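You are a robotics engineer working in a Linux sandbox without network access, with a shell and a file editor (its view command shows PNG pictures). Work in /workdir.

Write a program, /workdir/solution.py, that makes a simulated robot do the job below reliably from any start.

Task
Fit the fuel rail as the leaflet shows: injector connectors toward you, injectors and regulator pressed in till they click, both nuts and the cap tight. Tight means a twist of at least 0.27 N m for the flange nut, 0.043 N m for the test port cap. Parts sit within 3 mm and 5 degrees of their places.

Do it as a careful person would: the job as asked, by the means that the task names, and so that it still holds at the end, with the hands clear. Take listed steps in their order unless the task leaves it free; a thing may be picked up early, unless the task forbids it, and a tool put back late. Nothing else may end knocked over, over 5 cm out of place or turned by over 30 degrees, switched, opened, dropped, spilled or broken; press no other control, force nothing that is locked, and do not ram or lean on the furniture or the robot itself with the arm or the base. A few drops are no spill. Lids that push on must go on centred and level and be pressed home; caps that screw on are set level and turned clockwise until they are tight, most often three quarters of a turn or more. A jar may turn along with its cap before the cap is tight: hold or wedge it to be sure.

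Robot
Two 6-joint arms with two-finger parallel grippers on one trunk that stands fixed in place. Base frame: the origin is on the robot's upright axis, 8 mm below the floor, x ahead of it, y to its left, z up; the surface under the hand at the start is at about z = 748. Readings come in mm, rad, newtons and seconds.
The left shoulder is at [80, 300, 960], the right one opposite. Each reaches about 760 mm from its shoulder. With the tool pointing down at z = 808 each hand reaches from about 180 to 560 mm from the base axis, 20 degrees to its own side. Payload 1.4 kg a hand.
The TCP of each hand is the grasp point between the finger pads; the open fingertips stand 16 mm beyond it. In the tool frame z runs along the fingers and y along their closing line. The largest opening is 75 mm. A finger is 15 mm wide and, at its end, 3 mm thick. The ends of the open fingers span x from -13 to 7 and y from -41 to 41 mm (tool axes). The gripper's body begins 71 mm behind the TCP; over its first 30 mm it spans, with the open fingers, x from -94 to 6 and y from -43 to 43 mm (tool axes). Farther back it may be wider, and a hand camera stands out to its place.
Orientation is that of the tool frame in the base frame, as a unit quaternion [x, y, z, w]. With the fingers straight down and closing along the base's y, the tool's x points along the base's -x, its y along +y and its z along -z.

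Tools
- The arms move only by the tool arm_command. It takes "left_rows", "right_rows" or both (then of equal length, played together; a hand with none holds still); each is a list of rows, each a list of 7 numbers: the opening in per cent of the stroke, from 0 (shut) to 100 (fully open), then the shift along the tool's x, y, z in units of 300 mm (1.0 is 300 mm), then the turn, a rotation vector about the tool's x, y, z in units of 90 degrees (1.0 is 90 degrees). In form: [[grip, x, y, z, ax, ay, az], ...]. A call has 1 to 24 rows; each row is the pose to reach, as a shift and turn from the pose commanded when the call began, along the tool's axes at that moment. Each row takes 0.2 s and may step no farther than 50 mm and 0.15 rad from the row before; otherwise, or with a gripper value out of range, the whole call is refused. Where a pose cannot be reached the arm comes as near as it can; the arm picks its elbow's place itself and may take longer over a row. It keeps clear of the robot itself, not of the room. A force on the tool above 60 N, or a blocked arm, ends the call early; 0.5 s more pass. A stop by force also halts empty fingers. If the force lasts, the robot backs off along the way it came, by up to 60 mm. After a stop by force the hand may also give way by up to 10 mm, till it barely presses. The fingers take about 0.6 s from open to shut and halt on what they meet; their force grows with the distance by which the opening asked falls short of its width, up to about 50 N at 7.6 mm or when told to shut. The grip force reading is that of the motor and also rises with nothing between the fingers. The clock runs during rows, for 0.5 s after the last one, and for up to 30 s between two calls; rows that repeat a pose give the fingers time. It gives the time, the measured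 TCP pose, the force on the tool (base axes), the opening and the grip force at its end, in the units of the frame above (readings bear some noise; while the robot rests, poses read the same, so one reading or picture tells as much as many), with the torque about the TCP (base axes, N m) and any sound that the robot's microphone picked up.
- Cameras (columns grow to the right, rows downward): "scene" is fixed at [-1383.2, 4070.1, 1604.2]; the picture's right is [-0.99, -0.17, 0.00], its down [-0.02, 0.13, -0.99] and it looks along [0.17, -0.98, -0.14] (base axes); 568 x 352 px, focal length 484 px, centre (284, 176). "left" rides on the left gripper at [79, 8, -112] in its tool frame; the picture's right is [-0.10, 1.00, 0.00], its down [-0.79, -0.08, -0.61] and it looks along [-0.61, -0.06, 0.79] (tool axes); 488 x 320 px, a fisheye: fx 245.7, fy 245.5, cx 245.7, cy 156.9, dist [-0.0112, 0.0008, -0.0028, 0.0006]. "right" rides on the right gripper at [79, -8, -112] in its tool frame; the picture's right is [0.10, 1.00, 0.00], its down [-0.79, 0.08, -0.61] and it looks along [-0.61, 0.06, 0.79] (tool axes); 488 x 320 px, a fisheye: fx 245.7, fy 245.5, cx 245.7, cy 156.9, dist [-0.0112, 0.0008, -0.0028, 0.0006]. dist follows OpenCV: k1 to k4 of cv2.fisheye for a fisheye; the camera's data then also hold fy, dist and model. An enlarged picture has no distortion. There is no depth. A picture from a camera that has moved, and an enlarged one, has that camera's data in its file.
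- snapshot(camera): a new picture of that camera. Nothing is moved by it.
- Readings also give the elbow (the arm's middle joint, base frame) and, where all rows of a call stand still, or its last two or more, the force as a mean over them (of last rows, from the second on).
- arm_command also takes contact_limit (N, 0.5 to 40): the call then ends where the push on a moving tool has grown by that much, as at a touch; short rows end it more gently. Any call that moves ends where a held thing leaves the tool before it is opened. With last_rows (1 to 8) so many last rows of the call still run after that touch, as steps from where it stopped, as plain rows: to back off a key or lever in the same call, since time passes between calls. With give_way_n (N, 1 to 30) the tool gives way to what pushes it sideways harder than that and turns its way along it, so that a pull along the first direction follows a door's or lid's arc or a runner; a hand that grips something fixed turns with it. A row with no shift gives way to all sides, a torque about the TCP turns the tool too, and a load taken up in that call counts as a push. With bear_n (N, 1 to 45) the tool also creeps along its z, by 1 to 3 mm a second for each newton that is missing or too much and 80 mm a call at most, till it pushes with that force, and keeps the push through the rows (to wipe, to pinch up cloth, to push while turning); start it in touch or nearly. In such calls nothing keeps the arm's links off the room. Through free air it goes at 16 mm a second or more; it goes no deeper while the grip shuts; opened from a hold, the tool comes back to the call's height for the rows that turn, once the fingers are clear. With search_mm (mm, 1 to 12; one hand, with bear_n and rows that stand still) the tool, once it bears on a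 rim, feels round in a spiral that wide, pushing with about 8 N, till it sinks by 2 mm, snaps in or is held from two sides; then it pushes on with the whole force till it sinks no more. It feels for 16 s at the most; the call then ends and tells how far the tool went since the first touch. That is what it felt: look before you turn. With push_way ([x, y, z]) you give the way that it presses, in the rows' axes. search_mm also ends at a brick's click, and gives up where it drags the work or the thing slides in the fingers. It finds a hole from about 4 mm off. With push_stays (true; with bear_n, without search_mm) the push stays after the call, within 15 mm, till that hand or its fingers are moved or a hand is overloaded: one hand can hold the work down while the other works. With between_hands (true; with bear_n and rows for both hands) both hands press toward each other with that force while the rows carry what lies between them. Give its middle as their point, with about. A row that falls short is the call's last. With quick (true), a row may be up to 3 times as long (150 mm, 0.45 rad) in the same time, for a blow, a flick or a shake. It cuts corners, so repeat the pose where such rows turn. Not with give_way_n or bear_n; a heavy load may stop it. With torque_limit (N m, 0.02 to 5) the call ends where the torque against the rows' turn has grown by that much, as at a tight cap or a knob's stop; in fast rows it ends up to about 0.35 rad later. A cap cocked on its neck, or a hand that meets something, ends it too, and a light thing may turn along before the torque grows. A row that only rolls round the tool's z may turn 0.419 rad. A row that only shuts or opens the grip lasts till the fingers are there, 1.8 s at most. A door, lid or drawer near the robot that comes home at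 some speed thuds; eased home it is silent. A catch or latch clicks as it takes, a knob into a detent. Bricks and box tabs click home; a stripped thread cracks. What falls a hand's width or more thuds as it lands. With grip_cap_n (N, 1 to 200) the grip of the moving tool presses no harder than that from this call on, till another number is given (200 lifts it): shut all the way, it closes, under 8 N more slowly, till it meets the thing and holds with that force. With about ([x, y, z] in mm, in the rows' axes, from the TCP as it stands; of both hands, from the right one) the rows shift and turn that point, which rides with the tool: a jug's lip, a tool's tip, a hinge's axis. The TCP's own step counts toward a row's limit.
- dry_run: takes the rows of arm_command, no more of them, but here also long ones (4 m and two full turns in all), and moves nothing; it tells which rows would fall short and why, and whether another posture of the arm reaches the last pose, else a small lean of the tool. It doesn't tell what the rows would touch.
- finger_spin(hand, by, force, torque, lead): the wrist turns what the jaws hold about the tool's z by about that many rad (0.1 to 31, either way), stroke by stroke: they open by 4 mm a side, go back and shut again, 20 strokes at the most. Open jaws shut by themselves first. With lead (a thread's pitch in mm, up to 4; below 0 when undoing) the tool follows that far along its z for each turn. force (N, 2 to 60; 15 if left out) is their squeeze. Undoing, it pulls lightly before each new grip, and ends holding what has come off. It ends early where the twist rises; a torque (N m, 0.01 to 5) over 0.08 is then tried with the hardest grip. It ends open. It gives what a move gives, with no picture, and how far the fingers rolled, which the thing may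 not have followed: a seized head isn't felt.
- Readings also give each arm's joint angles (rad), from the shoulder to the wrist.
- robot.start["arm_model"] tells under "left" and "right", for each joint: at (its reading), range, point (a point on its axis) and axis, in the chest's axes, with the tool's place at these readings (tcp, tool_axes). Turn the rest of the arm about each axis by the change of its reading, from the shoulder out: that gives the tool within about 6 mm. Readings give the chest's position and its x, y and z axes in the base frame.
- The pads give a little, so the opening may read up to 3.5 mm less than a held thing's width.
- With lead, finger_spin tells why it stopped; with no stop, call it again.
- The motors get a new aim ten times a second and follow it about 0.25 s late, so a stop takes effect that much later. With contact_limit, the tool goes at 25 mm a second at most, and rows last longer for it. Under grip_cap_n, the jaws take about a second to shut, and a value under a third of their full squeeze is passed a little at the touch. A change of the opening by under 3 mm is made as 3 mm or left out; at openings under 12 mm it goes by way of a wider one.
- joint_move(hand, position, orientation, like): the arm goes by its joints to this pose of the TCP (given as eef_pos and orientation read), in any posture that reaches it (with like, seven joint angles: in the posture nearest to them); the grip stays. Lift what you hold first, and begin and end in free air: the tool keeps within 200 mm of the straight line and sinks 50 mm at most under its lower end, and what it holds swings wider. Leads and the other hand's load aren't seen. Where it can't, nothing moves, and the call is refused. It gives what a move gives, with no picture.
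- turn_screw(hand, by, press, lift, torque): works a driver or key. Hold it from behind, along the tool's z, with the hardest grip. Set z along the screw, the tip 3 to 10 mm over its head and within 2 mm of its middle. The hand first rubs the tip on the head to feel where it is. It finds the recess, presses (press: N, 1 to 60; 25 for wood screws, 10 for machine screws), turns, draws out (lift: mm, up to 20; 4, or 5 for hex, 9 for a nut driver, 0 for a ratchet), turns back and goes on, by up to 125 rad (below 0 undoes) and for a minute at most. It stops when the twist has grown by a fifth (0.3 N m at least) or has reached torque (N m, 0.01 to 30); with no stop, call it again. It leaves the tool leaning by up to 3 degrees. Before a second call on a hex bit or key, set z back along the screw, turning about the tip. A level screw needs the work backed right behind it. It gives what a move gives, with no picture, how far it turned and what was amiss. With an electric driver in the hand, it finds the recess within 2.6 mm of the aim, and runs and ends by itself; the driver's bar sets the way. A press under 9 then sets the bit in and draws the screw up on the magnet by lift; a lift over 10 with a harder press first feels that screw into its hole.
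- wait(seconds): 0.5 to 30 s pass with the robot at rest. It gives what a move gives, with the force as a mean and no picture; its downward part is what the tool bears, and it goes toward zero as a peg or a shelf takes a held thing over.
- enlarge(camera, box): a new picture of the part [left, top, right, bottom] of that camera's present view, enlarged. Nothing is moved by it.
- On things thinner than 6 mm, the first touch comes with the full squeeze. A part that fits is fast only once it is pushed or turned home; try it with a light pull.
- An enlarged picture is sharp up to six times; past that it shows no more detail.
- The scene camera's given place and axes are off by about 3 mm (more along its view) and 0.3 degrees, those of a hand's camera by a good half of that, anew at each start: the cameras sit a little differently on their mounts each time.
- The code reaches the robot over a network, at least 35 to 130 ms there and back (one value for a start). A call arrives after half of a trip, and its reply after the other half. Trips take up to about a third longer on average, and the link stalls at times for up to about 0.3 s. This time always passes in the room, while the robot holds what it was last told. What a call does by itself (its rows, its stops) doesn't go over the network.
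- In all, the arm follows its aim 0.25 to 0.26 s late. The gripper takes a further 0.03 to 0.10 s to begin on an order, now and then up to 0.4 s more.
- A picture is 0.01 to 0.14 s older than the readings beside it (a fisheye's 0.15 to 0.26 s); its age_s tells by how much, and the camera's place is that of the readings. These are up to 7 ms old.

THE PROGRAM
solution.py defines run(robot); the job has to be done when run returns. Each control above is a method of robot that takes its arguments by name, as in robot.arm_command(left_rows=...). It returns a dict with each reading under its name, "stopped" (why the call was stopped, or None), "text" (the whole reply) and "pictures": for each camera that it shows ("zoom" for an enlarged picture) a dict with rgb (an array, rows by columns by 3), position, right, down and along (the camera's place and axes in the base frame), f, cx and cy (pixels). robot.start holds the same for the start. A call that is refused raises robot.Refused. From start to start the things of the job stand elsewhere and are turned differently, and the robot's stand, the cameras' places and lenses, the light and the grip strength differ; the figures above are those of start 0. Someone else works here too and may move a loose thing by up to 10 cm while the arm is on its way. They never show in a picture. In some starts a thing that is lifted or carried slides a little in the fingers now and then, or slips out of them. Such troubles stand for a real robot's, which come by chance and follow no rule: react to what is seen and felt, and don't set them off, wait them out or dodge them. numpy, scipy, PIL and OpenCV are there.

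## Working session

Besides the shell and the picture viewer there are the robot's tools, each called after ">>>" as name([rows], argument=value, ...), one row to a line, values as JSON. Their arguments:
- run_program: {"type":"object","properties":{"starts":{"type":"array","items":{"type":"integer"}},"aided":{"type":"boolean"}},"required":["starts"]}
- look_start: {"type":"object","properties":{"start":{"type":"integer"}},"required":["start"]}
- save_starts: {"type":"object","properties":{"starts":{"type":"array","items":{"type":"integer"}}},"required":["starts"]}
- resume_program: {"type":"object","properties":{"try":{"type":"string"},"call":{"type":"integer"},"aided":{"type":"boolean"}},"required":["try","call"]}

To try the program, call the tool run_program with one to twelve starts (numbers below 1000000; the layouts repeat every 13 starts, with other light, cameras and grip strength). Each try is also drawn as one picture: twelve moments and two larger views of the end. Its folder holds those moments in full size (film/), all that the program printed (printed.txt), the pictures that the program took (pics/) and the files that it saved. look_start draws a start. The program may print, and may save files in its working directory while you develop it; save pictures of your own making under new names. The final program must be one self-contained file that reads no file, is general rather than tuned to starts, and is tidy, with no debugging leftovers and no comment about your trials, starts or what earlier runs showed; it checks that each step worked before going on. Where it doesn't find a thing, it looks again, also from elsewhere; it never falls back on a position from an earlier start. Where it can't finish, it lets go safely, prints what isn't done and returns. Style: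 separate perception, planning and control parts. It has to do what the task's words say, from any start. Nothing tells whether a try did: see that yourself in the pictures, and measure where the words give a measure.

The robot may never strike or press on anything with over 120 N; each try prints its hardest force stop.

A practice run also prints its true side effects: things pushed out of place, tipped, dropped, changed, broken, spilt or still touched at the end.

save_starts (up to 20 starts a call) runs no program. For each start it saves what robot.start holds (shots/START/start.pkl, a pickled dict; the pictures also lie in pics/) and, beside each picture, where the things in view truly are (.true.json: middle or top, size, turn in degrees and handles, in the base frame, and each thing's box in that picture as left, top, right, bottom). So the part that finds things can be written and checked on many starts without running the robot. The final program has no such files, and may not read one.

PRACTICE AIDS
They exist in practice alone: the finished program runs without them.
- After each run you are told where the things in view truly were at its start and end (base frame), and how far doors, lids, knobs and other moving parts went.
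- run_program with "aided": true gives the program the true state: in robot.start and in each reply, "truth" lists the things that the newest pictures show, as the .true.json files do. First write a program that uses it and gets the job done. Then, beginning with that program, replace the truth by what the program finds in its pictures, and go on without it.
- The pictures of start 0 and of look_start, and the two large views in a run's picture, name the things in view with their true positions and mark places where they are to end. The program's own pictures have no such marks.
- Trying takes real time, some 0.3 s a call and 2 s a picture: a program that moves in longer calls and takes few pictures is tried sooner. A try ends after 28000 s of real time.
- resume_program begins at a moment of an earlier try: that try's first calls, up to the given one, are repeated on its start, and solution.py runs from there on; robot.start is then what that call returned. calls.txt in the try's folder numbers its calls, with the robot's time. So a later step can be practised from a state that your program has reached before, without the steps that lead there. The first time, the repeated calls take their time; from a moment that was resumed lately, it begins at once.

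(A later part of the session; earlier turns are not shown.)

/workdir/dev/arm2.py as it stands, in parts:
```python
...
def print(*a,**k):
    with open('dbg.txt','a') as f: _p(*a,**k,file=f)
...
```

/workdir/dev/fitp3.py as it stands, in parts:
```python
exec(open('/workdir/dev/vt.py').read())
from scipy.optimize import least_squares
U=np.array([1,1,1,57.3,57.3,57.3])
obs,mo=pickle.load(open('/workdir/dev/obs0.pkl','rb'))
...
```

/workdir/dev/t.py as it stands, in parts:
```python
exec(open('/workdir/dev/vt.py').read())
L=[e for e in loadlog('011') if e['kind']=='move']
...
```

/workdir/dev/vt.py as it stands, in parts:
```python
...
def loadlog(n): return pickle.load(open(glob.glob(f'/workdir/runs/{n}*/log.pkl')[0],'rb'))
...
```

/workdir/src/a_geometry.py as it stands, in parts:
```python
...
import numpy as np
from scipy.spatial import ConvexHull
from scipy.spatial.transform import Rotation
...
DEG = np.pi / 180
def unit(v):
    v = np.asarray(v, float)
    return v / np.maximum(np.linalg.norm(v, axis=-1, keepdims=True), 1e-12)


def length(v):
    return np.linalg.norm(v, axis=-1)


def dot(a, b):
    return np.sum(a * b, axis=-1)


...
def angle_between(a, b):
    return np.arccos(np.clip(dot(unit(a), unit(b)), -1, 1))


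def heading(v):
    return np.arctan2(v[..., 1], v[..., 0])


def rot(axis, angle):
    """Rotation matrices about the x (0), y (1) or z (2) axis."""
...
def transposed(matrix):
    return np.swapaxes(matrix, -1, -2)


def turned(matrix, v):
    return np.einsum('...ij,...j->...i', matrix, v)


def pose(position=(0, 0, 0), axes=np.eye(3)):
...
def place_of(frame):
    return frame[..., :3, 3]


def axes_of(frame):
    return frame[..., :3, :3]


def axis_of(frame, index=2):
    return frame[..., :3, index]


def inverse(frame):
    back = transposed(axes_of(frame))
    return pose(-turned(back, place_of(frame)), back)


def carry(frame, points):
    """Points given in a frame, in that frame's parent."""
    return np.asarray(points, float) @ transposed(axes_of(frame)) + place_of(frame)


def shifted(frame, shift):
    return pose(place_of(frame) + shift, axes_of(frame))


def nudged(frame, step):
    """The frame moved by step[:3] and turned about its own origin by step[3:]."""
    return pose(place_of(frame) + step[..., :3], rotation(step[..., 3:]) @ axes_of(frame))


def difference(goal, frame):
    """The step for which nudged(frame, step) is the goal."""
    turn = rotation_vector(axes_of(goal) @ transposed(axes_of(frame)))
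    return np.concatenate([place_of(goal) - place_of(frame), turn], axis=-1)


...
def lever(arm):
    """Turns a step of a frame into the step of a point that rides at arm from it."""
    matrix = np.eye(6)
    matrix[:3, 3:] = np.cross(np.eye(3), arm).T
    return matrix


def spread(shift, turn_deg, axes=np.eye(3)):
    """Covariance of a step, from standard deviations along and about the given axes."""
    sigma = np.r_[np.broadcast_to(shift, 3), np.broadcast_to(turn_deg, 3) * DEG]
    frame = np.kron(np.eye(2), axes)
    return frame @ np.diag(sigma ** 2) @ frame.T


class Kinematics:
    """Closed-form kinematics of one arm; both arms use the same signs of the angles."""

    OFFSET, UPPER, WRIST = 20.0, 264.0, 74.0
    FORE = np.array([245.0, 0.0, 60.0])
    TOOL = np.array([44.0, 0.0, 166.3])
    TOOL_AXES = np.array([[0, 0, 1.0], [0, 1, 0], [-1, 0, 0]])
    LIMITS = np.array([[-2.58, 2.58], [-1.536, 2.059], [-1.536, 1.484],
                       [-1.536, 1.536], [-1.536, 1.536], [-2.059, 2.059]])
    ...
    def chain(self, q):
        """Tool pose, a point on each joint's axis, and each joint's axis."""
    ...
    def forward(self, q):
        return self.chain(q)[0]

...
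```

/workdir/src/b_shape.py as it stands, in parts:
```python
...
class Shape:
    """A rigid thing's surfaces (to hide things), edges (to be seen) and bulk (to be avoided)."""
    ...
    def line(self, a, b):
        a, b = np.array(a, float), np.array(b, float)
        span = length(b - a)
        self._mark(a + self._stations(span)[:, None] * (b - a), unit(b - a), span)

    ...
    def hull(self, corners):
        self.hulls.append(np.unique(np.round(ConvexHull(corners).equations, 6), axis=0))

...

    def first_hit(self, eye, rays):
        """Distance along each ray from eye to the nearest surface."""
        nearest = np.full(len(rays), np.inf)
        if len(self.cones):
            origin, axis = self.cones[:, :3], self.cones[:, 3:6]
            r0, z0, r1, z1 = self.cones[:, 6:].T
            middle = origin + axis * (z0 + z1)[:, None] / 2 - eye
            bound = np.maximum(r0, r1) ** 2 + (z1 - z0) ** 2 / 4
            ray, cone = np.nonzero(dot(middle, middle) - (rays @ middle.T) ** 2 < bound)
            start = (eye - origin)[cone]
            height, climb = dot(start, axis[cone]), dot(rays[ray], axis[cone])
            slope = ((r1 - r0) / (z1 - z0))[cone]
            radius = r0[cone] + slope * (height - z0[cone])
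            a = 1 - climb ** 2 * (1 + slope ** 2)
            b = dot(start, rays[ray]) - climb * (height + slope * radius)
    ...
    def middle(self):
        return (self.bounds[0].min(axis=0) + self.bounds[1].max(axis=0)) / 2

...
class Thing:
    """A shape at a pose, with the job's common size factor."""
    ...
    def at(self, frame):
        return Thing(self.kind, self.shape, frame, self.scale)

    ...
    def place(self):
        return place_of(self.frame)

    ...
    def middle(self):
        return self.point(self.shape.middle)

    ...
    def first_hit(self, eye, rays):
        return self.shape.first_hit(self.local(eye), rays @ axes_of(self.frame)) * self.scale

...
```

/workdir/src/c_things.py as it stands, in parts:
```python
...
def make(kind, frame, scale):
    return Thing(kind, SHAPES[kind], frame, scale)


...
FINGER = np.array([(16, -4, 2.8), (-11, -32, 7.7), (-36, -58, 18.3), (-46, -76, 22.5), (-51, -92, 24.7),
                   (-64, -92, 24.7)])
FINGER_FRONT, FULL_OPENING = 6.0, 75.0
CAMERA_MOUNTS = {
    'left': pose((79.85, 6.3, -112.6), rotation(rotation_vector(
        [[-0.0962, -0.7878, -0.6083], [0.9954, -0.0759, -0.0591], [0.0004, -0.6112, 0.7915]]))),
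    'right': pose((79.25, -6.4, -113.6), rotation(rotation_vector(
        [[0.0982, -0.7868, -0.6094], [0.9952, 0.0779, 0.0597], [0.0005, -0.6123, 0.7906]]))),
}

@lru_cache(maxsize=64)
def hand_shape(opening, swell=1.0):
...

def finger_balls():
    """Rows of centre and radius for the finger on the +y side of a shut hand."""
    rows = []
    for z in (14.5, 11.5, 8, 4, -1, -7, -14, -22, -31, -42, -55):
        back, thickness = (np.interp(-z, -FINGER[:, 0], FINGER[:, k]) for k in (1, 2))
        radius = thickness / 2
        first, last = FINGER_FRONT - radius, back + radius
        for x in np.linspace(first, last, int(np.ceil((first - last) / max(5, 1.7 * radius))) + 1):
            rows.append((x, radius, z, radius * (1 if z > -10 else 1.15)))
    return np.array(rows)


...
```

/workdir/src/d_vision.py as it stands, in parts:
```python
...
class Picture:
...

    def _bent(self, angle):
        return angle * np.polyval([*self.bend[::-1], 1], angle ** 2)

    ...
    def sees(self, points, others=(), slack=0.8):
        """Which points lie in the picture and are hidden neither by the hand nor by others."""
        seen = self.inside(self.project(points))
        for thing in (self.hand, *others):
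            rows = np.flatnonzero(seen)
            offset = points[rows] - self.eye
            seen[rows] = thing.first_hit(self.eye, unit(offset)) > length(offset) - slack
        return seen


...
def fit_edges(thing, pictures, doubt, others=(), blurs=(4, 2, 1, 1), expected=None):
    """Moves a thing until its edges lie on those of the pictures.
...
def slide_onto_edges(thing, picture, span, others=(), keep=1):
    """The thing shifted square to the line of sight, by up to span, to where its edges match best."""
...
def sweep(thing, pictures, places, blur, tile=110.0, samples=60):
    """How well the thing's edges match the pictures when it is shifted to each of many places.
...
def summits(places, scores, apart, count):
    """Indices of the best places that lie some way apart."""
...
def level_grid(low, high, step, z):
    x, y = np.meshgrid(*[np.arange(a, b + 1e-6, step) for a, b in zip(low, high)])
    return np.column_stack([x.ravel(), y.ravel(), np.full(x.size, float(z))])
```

```bash
cd /workdir
python - <<'EOF'
s=open('src/c_things.py').read()
a=s.index('@lru_cache(maxsize=64)'); b=s.index('def finger_balls')
s=s[:a]+'''@lru_cache(maxsize=128)
def hand_shape(opening):
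    """What the hand hides from its own camera, with a millimetre to spare."""
    shape = Shape()
    for side in (-1, 1):
        for rows in (FINGER[:2], FINGER[1:]):
            shape.hull([(x, side * (opening / 2 + y), z + (z > 0)) for z, back, thickness in rows
                        for x in (back - 1, FINGER_FRONT + 1) for y in (-1, thickness + 1)])
    shape.hull([(x, y, z) for x in (-95, 8) for y in (-66, 66) for z in (-57, -250)])
    return shape


def finger_edges(opening):
    """The edges that the fingers show to their own camera."""
    shape = Shape()
    for side in (-1, 1):
        for ends in (((6, 2.77, 16), (5.8, 7.71, -11.05)), ((5.8, 7.71, -11.05), (5.5, 24.68, -51.11)),
                     ((-3.5, -0.49, 16), (-35, 1.32, -14)), ((5, 0.1, 16), (-2.5, 0.1, 16))):
            shape.line(*[(x, side * (opening / 2 + y), z) for x, y, z in ends])
    return shape


'''+s[b:]
open('src/c_things.py','w').write(s)
s=open('src/a_geometry.py').read()
s=s.replace("from scipy.spatial import ConvexHull","from scipy.optimize import least_squares\nfrom scipy.spatial import ConvexHull")
s=s.replace('''class Kinematics:''','''def spread_at(covariance, arm):
    """The covariance of a step of a frame, as that of a frame that rides at arm from it."""
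    return lever(arm) @ covariance @ lever(arm).T


class Kinematics:''')
open('src/a_geometry.py','w').write(s)
s=open('src/d_vision.py').read()
s=s.replace('''        for thing in (self.hand, *others):
            rows = np.flatnonzero(seen)''','''        for thing in filter(None, (self.hand, *others)):
            rows = np.flatnonzero(seen)''')
s=s.replace('''    def _bent(self, angle):''','''    def repose(self, camera):
        """Moves the picture, and the hand in it, to a better known pose."""
        if self.hand:
            self.hand = self.hand.at(camera @ inverse(self.camera) @ self.hand.frame)
        self.camera = camera

    def _bent(self, angle):''')
open('src/d_vision.py','w').write(s)
s=open('src/b_shape.py').read()
s=s.replace('''    def first_hit(self, eye, rays):
        return self.shape.first_hit(self.local(eye), rays @ axes_of(self.frame)) * self.scale
''','''    def first_hit(self, eye, rays):
        return self.shape.first_hit(self.local(eye), rays @ axes_of(self.frame)) * self.scale

    def balls(self):
        balls = self.shape.balls * self.scale
        return np.column_stack([carry(self.frame, balls[:, :3]), balls[:, 3]])
''')
open('src/b_shape.py','w').write(s)
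EOF
cat > src/e_calibration.py <<'EOF'
class ArmModel:
    """Where one arm's fingers and camera truly are for given joint readings.

    Its errors are six joint offsets, a shift of the base and a small step of the tool.
    The readings are about right in position at the posture in which the arm starts.
    """

    PRIOR = np.r_[[1.6 * DEG] * 6, [2.0] * 3, [2.0] * 3, [0.2 * DEG] * 3]
    JOINT_NOISE = np.array([0.05, 0.06, 0.06, 0.07, 0.09, 0.09]) * DEG

    def __init__(self, side, start):
        self.kinematics, self.start = Kinematics(side), start
        self.mount = CAMERA_MOUNTS[side]
        self.set_errors(np.zeros(len(self.PRIOR)))

    def set_errors(self, errors):
        self.errors, self.offsets = errors, errors[:6]
        read, true = (place_of(self.kinematics.forward(self.start + offsets)) for offsets in (0, self.offsets))
        self.shift = errors[6:9] + read - true
        self.flange = nudged(np.eye(4), errors[9:])

    def tool(self, q):
        return shifted(self.kinematics.forward(q + self.offsets), self.shift) @ self.flange

    def camera(self, q):
        return self.tool(q) @ self.mount

    def solve(self, tool):
        """The joint readings at true tool poses, and their margin to the arm's limits."""
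        q, margin = self.kinematics.solve(shifted(tool @ inverse(self.flange), -self.shift))
        q = q - self.offsets
        limits = self.kinematics.LIMITS
        room = np.minimum(q - limits[:, 0], limits[:, 1] - q).min(axis=-1)
        return q, np.minimum(margin, room)

    def doubt(self, q, point):
        """Covariance of the pose of a thing at point, seen from the hand, due to the joints' play."""
        jacobian = self.kinematics.jacobian(q + self.offsets)
        at_tool = jacobian @ np.diag(self.JOINT_NOISE ** 2) @ jacobian.T + spread(0.3, 0.03)
        return spread_at(at_tool, point - place_of(self.tool(q)))


def fit_mount(model, q, views):
    """Corrects where the camera sits on the hand, from (picture, opening) pairs of the fingers."""
    tool, eye = model.tool(q), place_of(model.camera(q))
    doubt = spread_at(spread(3.0, 0.15), place_of(tool) - eye)
    seen, matches = tool, []
    for picture, opening in views:
        picture.hand = None
        fingers = Thing('fingers', finger_edges(opening), seen)
        starts = [fingers] + slide_onto_edges(fingers, picture, 7, keep=2)
        fit = max((fit_edges(start, [picture], doubt, blurs=(6, 4, 2, 1.5, 1), expected=seen) for start in starts),
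                  key=lambda result: result.match)
        seen, doubt = fit.thing.frame, np.linalg.inv(np.linalg.inv(doubt) + 0.2 * fit.information)
        matches.append(fit.match)
    model.mount = inverse(seen) @ model.camera(q)
    return min(matches)


def find_manifold(picture):
    """Searches the whole table for the manifold; None if it isn't in the picture."""
    places, starts = level_grid((380, -350), (700, 220), 7, 740), []
    for scale in (0.88, 0.99):
        for yaw in np.arange(-24, 25, 4) * DEG:
            guess = make('manifold', pose(axes=rot(2, yaw)), scale)
            scores = sweep(guess, [picture], places, 6, tile=200, samples=120)
            starts += [(scores[i], guess.at(shifted(guess.frame, places[i])))
                       for i in summits(places, scores, 25, 2)]
    starts.sort(key=lambda start: -start[0])
    fits = [fit_edges(start, [picture], spread(20, 4), blurs=(4, 3, 2, 1.5, 1, 0.7)) for _, start in starts[:8]]
    best = max(fits, key=lambda fit: fit.match * min(1, fit.count / 400))
    return best if best.match > 0.5 and best.count > 400 else None


class Calibration:
    """Finds both arms' errors, and the manifold's pose and size, from sightings of the manifold."""

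    def __init__(self, models):
        self.models, self.sightings, self.manifold = models, [], None

    def count(self, side):
        return sum(sighting[0] == side for sighting in self.sightings)

    def sight(self, side, q, pictures):
        """Matches the manifold to the pictures of one stance, the widest first."""
        model, count = self.models[side], self.count(side)
        if count == 0:
            found = find_manifold(pictures[0])
            starts, doubt = ([found.thing] if found else []), spread(10, 2)
        else:
            looseness = max(1 / count ** 1.5, 0.1)
            doubt = spread_at(spread(15 * looseness, 2.5 * looseness), self.manifold.place - pictures[0].eye)
            starts = [self.manifold] + slide_onto_edges(self.manifold, pictures[0], 45 * looseness, keep=2)
            rough = [fit_edges(start, pictures[:1], doubt, blurs=(3, 2, 1.5, 1, 0.7), expected=self.manifold.frame)
                     for start in starts]
            starts = [max(rough, key=lambda fit: fit.match).thing]
        for start in starts:
            fit = fit_edges(start, pictures, 4 * doubt, blurs=(2, 1.5, 1, 1))
            if fit.match > 0.42 and fit.count > 300:
                covariance = 4 * np.linalg.inv(fit.information) + model.doubt(q, fit.thing.place)
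                axes = np.kron(np.eye(2), axes_of(pictures[0].camera))
                weight = np.linalg.cholesky(np.linalg.inv(axes.T @ covariance @ axes)).T
                seen = inverse(pictures[0].camera) @ fit.thing.frame
                self.sightings.append((side, q, pose(place_of(seen) / fit.thing.scale, axes_of(seen)), weight))
                self.manifold = self.manifold or fit.thing
                self._adjust()
                return True
        return False

    def _apply(self, unknowns):
        for index, model in enumerate(self.models.values()):
            model.set_errors(unknowns[5 + 15 * index:20 + 15 * index] * model.PRIOR)
        self.manifold = make('manifold', pose(unknowns[:3], rot(2, unknowns[3] * DEG)), unknowns[4] / 100)

    def _misses(self, unknowns):
        self._apply(unknowns)
        misses = [unknowns[5:], [(unknowns[2] - 740) / 15, (unknowns[4] - 94) / 8]]
        for side, model in self.models.items():
            if self.count(side):
                _, q, seen, weight = map(np.array, zip(*[s for s in self.sightings if s[0] == side]))
                expected = inverse(model.camera(q)) @ self.manifold.frame
                miss = turned(weight, difference(pose(place_of(seen) * self.manifold.scale, axes_of(seen)), expected))
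                misses.append((miss / (1 + dot(miss, miss)[:, None] / 40) ** 0.25).ravel())
        return np.concatenate(misses)

    def _adjust(self):
        manifold = self.manifold
        start = np.r_[manifold.place, heading(axis_of(manifold.frame, 0)) / DEG, 100 * manifold.scale,
                      np.concatenate([model.errors / model.PRIOR for model in self.models.values()])]
        self._apply(least_squares(self._misses, start, method='lm', max_nfev=600).x)
EOF
cat > src/g_planning.py <<'EOF'
# =============================================================================
# Planning
# =============================================================================

JOINT_REACH = np.array([450.0, 450.0, 350.0, 240.0, 170.0, 90.0])    # mm of travel that a rad stands for
JOINT_MARGIN = 0.06


class World:
    """What is known to be on the table."""

    def __init__(self):
        self.things, self.manifold = [], None

    @property
    def table(self):
        return self.manifold.place[2]

    @property
    def scale(self):
        return self.manifold.scale

    def of_kind(self, *kinds):
        return [thing for thing in self.things if thing.kind in kinds]

    def without(self, *left_out):
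        return [self.manifold] + [thing for thing in self.things if not any(thing is other for other in left_out)]

    def clearance(self, balls, things, horizon=25.0):
        """The least gap between each set of balls (..., n, 4) and the table or the things."""
        flat = balls.reshape(-1, 4)
        gaps = flat[:, 2] - self.table
        reach = horizon + flat[:, 3].max(initial=0)
        for thing in things:
            offset = flat[:, :3] - thing.middle
            rows = np.flatnonzero(np.einsum('ij,ij->i', offset, offset) < (length(thing.size) / 2 + reach) ** 2)
            if len(rows):
                gaps[rows] = np.minimum(gaps[rows], thing.distance(flat[rows, :3], reach))
        return np.minimum((gaps - flat[:, 3]).reshape(balls.shape[:-1]).min(axis=-1), horizon)


def placed(frames, balls):
    """Balls given in a frame, for each of some poses of that frame."""
    centres = balls[..., :3] @ transposed(axes_of(frames)) + place_of(frames)[..., None, :]
    return np.concatenate([centres, np.broadcast_to(balls[..., 3:], centres.shape[:-1] + (1,))], axis=-1)


def arm_balls(model, q, tool_balls):
    """The bulk of the forearm and wrist, and of balls that ride with the tool."""
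    joints = model.kinematics.chain(q + model.offsets)[1] + model.shift
    elbow, knuckle, centre = (joints[..., k, None, :] for k in (2, 3, 4))
    links = np.concatenate([elbow + np.linspace(0.4, 1, 4)[:, None] * (knuckle - elbow), centre], axis=-2)
    links = np.concatenate([links, np.full(links.shape[:-1] + (1,), 48.0)], axis=-1)
    return np.concatenate([links, placed(model.tool(q), tool_balls)], axis=-2)


def travel_length(a, b):
    return length((b - a) * JOINT_REACH)


class Router:
    """Finds free ways for one arm with the balls that ride with its tool."""

    def __init__(self, world, model, things, tool_balls):
        self.world, self.model, self.things, self.tool_balls = world, model, things, tool_balls

    def gaps(self, q):
        gaps = self.world.clearance(arm_balls(self.model, q, self.tool_balls), self.things)
        return np.where(place_of(self.model.tool(q))[..., 0] > 190, gaps, -1.0)

    def _free(self, a, b, ends):
        """The wanted gap shrinks toward the ends of the way to the gaps that these have."""
        q = np.linspace(a, b, int(travel_length(a, b) / 9) + 2)
        wanted = np.min([np.minimum(gap - 1 + 0.12 * travel_length(end, q), 16) for end, gap in ends], axis=0)
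        return all((self.gaps(q[rows]) >= wanted[rows]).all() for rows in (slice(None, None, 5), slice(None)))

    def route(self, start, goal):
        """Joint readings to pass from start to goal; None if no way is found."""
        ends = [(q, float(self.gaps(q))) for q in (start, goal)]
        if self._free(start, goal, ends):
            return [goal]
        exits = [self._exits(q, ends) for q in (start, goal)]
        ways = [[a, b] for a in exits[0] for b in exits[1]]
        ways += [[a, self._raised((a + b) / 2, lift), b] for a, b in ways[:12] for lift in (60, 130)]
        ways += [[a, self._hub((a + b) / 2), b] for a in exits[0] for b in exits[1]]
        ways = [way for way in ways if all(q is not None for q in way)]
        ways.sort(key=lambda way: sum(map(travel_length, [start] + way, way + [goal])))
        for way in ways[:250]:
            if all(self._free(a, b, ends) for a, b in zip(way, way[1:])):
                return way + [goal]
        return None

    def _exits(self, q, ends):
        """The posture itself, and postures in freer air to which it has a straight way."""
        tool = self.model.tool(q)
        inward = unit((self.model.kinematics.base - place_of(tool)) * [1, 1, 0])
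        ways = [Z, -axis_of(tool), unit(Z + inward), unit(Z - axis_of(tool)), inward]
        options, margin = self.model.solve(shifted(tool, np.array([d * way for d in (35, 80, 150) for way in ways])))
        return [q] + [option for option in options[margin > 0.03] if self._free(q, option, ends)]

    def _raised(self, q, lift):
        raised, margin = self.model.solve(shifted(self.model.tool(q), lift * Z))
        return raised if margin > 0.03 else None

    @staticmethod
    def _hub(q):
        """A drawn-in, high posture facing the same way."""
        return np.array([q[0], 0.1, -0.15, 1.05, q[4] / 2, q[5]])


def camera_poses(target, distances, aims):
    """Camera poses all round a target that put it at the given angles above the picture's middle."""
    grid = np.meshgrid(np.arange(0, 360, 22.5) * DEG, np.array([25, 38, 50, 62, 74, 86]) * DEG, distances,
                       np.arange(0, 360, 22.5) * DEG, aims, indexing='ij')
    azimuth, elevation, distance, roll, aim = (values.ravel() for values in grid)
    axes = rot(2, azimuth) @ rot(1, np.pi / 2 + elevation) @ rot(2, roll)
    return pose(target - distance[:, None] * axes[..., 2], axes @ rot(0, -aim))


def plan_view(router, start, points, distances, earlier=(), steepness=0.0):
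    """Joint readings from which the camera sees most of the points, unlike the earlier camera poses.

    Returns them with their merit, or None.
    """
    model, target = router.model, points.mean(axis=0)
    cameras = camera_poses(target, distances, (0.2, 0.36))
    q, margin = model.solve(cameras @ inverse(model.mount))
    rows = np.flatnonzero((margin > 2 * JOINT_MARGIN) & (np.abs(q[:, 0]) < 1.3))
    if not len(rows):
        return None
    cameras, q = cameras[rows], q[rows]
    eyes, members = np.unique(np.round(place_of(cameras)), axis=0, return_inverse=True)
    seen = np.ones((len(eyes), len(points)), bool)
    for eye, row in zip(eyes, seen):
        for thing in router.things:
            if length(np.cross(thing.middle - eye, unit(target - eye))) < length(thing.size) / 2 + 60:
                row &= thing.first_hit(eye, unit(points - eye)) > length(points - eye) - 1
    local = carry(inverse(cameras), points[None]) if False else \
        (points - place_of(cameras)[:, None]) @ axes_of(cameras)
    sideways, upward = np.arctan2(local[..., 0], local[..., 2]), -np.arctan2(local[..., 1], local[..., 2])
    framed = (np.abs(sideways) < 0.85) & (upward < 0.6) & ((upward > 0.05) | (np.abs(sideways) < 0.2) & (upward > -0.2))
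    shown = (seen[members.ravel()] & framed).mean(axis=1)
    sight = unit(target - place_of(cameras))
    merit = 2 * shown - travel_length(start, q) / 2500 - length(target - place_of(cameras)) / 900
    merit = merit - steepness * sight[:, 2]
    if len(earlier):
        earlier = np.array(earlier)
        parallax = angle_between(sight[:, None], target - place_of(earlier)).min(axis=1)
        twist = angle_between(axis_of(cameras, 0)[:, None], axis_of(earlier, 0)).min(axis=1)
        merit = merit + 1.5 * np.minimum(parallax, 0.7) + 0.3 * np.minimum(twist, 0.7)
    order = np.argsort(-merit)
    order = order[shown[order] > 0.25]
    for chunk in np.array_split(order, len(order) // 60 + 1):
        free = chunk[router.gaps(q[chunk]) > 18] if len(chunk) else chunk
        if len(free):
            return q[free[0]], merit[free[0]]
    return None
EOF
python - <<'EOF'
s=open('/workdir/src/g_planning.py').read()
s=s.replace('''    local = carry(inverse(cameras), points[None]) if False else \\
        (points - place_of(cameras)[:, None]) @ axes_of(cameras)''','''    local = (points - place_of(cameras)[:, None]) @ axes_of(cameras)''')
open('/workdir/src/g_planning.py','w').write(s)
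EOF
grep -rn "commanded" runs/011_start0/*.txt | head -3; ls runs/011_start0 runs/011_start0/pics | head -20; head -c 600 runs/011_start0/calls.txt; df -h /workdir | tail -1; free -g | head -2
python - <<'EOF'
exec(open('/workdir/dev/vt.py').read())
L=[e for e in loadlog('011') if e['kind']=='move']
seen=set()
for e in L:
    for l in e['text'].split('\n'):
        k=re.sub(r'[-\d.]+','',l)[:40]
        if k not in seen: seen.add(k); print(l[:260])
EOF
```

```text
runs/011_start0/dbg.txt:53:STOPPED stopped in row 6 (left hand): the force on the tool changed by as much as was asked; the commanded pose now lies on the row's line, as far along as the tool got t: 143.0
runs/011_start0/dbg.txt:54:touch [400.1 420.8 764.7] [-3.  -0.9  2. ] stopped in row 6 (left hand): the force on the tool changed by as much as was asked; the commanded pose now lies on the row's line, as far along as the tool got
runs/011_start0/dbg.txt:71:STOPPED stopped in row 6 (left hand): the force on the tool changed by as much as was asked; the commanded pose now lies on the row's line, as far along as the tool got t: 173.4
runs/011_start0:
calls.txt
dbg.txt
film
film.png
log.pkl
pics
printed.txt
solution.py

runs/011_start0/pics:
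000_left.json
000_left.png
000_right.json
000_right.png
000_scene.json
000_scene.png
1 2.6 s arm_command
2 3.5 s arm_command
3 4.3 s arm_command
4 5.1 s arm_command
5 5.9 s arm_command
6 6.6 s arm_command
7 7.4 s arm_command
8 8.2 s arm_command
9 9.2 s arm_command
10 10.0 s arm_command
11 11.0 s arm_command
12 11.8 s arm_command
13 12.7 s arm_command
14 13.4 s arm_command
15 14.2 s arm_command
16 15.2 s arm_command
17 16.0 s arm_command
18 16.8 s arm_command
19 17.5 s arm_command
20 18.3 s arm_command
21 19.1 s arm_command
22 19.9 s arm_command
23 20.8 s arm_command
24 21.6 s arm_command
25 22.4 s arm_command
26 23.1 s arm_command
27 24.1 s arm_command
28 24.9 s arm_command
29/dev/vda        252G  2.3G   79G   3% /
               total        used        free      shared  buff/cache   available
Mem:               3           0           3           0           0           3
t: 2.6
left_eef_pos: [516.6, 79.7, 900.5]
left_orientation: [0.194, 0.937, -0.061, 0.285]
left_force: [0.1, 0.0, 2.0]
left_mean force: [-2.0, 0.85, 0.49]
left_wrist_torque: [0.02, 0.07, -0.07]
left_width: 0.0
left_grip_force: 38.4
left_joint angles: [0.454, 0.576, 0.0, 1.461, 0.513, 1.593, 0.038]
left_elbow: [207.3, 228.0, 1181.0]
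right_eef_pos: [400.0, -301.2, 884.6]
right_orientation: [-0.006, 1.0, -0.005, 0.004]
right_force: [0.1, 0.9, -0.4]
right_mean force: [-0.11, 0.16, -0.1]
right_wrist_torque: [-0.04, 0.03, 0.01]
right_width: 74.9
right_grip_force: 0.2
right_joint angles: [0.002, 0.471, 0.0, 1.621, 1.042, 1.58, -0.01]
right_elbow: [200.0, -300.0, 1195.0]
left joints allow a turn about the tool's z of: [2.094, -2.094]
chest position: [0.1, -0.0, 960.2]
chest axes: [[1.0, 0.0, 0.0], [0.0, 1.0, 0.0], [0.0, 0.0, 1.0]]
stopped in row 6 (left hand): the force on the tool changed by as much as was asked; the commanded pose now lies on the row's line, as far along as the tool got
```

```bash
cd /workdir && ls -la . src dev && wc -l src/*
```

```text
.:
total 48
drwxr-xr-x  8 agent agent  4096 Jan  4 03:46 .
drwxr-xr-x 22 root  root   4096 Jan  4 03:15 ..
drwxr-xr-x  2 agent agent  4096 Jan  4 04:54 dev
drwxr-xr-x  2 agent agent  4096 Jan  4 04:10 pics
drwxr-xr-x 24 agent agent  4096 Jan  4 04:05 runs
drwxr-xr-x 22 agent agent  4096 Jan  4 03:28 shots
-rw-r--r--  1 agent agent 12105 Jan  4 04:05 solution.py
drwxr-xr-x  2 agent agent  4096 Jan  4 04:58 src
drwxr-xr-x  3 agent agent  4096 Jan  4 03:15 start0

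dev:
total 368
drwxr-xr-x 2 agent agent  4096 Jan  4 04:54 .
drwxr-xr-x 8 agent agent  4096 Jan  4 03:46 ..
-rw-r--r-- 1 agent agent  2985 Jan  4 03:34 arm1.py
-rw-r--r-- 1 agent agent  1965 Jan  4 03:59 arm2.py
-rw-r--r-- 1 agent agent  2495 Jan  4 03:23 base0.py
-rw-r--r-- 1 agent agent 78195 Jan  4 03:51 cal1.pkl
-rw-r--r-- 1 agent agent  1571 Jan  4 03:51 cal1.py
-rw-r--r-- 1 agent agent  2931 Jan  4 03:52 cal2.py
-rw-r--r-- 1 agent agent   316 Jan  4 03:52 cal3.py
-rw-r--r-- 1 agent agent   622 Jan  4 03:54 cal4.py
-rw-r--r-- 1 agent agent  1111 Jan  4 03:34 collect1.py
-rw-r--r-- 1 agent agent  1563 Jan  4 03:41 collect2.py
-rw-r--r-- 1 agent agent  3771 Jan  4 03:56 dimfit.py
-rw-r--r-- 1 agent agent   948 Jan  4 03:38 dl.py
-rw-r--r-- 1 agent agent  2248 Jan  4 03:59 exp1.py
-rw-r--r-- 1 agent agent  3113 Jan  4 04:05 exp2.py
-rw-r--r-- 1 agent agent   660 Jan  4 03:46 fit1.py
-rw-r--r-- 1 agent agent 34086 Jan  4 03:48 fit2.pkl
-rw-r--r-- 1 agent agent  1155 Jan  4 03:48 fit2.py
-rw-r--r-- 1 agent agent 34207 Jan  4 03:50 fit3.pkl
-rw-r--r-- 1 agent agent   945 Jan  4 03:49 fit3.py
-rw-r--r-- 1 agent agent 34207 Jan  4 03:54 fit4.pkl
-rw-r--r-- 1 agent agent  1475 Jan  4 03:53 fit4.py
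-rw-r--r-- 1 agent agent  2432 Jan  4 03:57 fitf.py
-rw-r--r-- 1 agent agent  1902 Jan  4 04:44 fitp.py
-rw-r--r-- 1 agent agent   830 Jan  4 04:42 fitp2.py
-rw-r--r-- 1 agent agent  1804 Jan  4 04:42 fitp3.py
-rw-r--r-- 1 agent agent   848 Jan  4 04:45 fitq.py
-rw-r--r-- 1 agent agent  2171 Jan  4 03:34 kin.py
-rw-r--r-- 1 agent agent  1359 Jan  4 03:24 kin0.py
-rw-r--r-- 1 agent agent  1163 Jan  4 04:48 lag.py
-rw-r--r-- 1 agent agent  1618 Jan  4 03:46 models0.py
-rw-r--r-- 1 agent agent  1901 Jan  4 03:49 models1.py
-rw-r--r-- 1 agent agent  6149 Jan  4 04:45 models2.py
-rw-r--r-- 1 agent agent  1154 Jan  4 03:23 mont.py
-rw-r--r-- 1 agent agent 26021 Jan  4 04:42 obs0.pkl
-rw-r--r-- 1 agent agent  1807 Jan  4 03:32 ortho.py
-rw-r--r-- 1 agent agent  1005 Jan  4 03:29 survey1.py
-rw-r--r-- 1 agent agent   662 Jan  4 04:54 sv.py
-rw-r--r-- 1 agent agent   467 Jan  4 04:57 t.py
-rw-r--r-- 1 agent agent  1872 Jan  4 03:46 vt.py
-rw-r--r-- 1 agent agent   471 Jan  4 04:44 x0.pkl

src:
total 76
drwxr-xr-x 2 agent agent  4096 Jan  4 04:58 .
drwxr-xr-x 8 agent agent  4096 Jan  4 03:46 ..
-rw-r--r-- 1 agent agent  7294 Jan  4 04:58 a_geometry.py
-rw-r--r-- 1 agent agent 10192 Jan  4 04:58 b_shape.py
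-rw-r--r-- 1 agent agent 13683 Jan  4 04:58 c_things.py
-rw-r--r-- 1 agent agent 13443 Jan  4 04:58 d_vision.py
-rw-r--r-- 1 agent agent  6751 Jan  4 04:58 e_calibration.py
-rw-r--r-- 1 agent agent  7713 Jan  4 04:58 g_planning.py
  215 src/a_geometry.py
  218 src/b_shape.py
  288 src/c_things.py
  251 src/d_vision.py
  130 src/e_calibration.py
  156 src/g_planning.py
 1258 total
```

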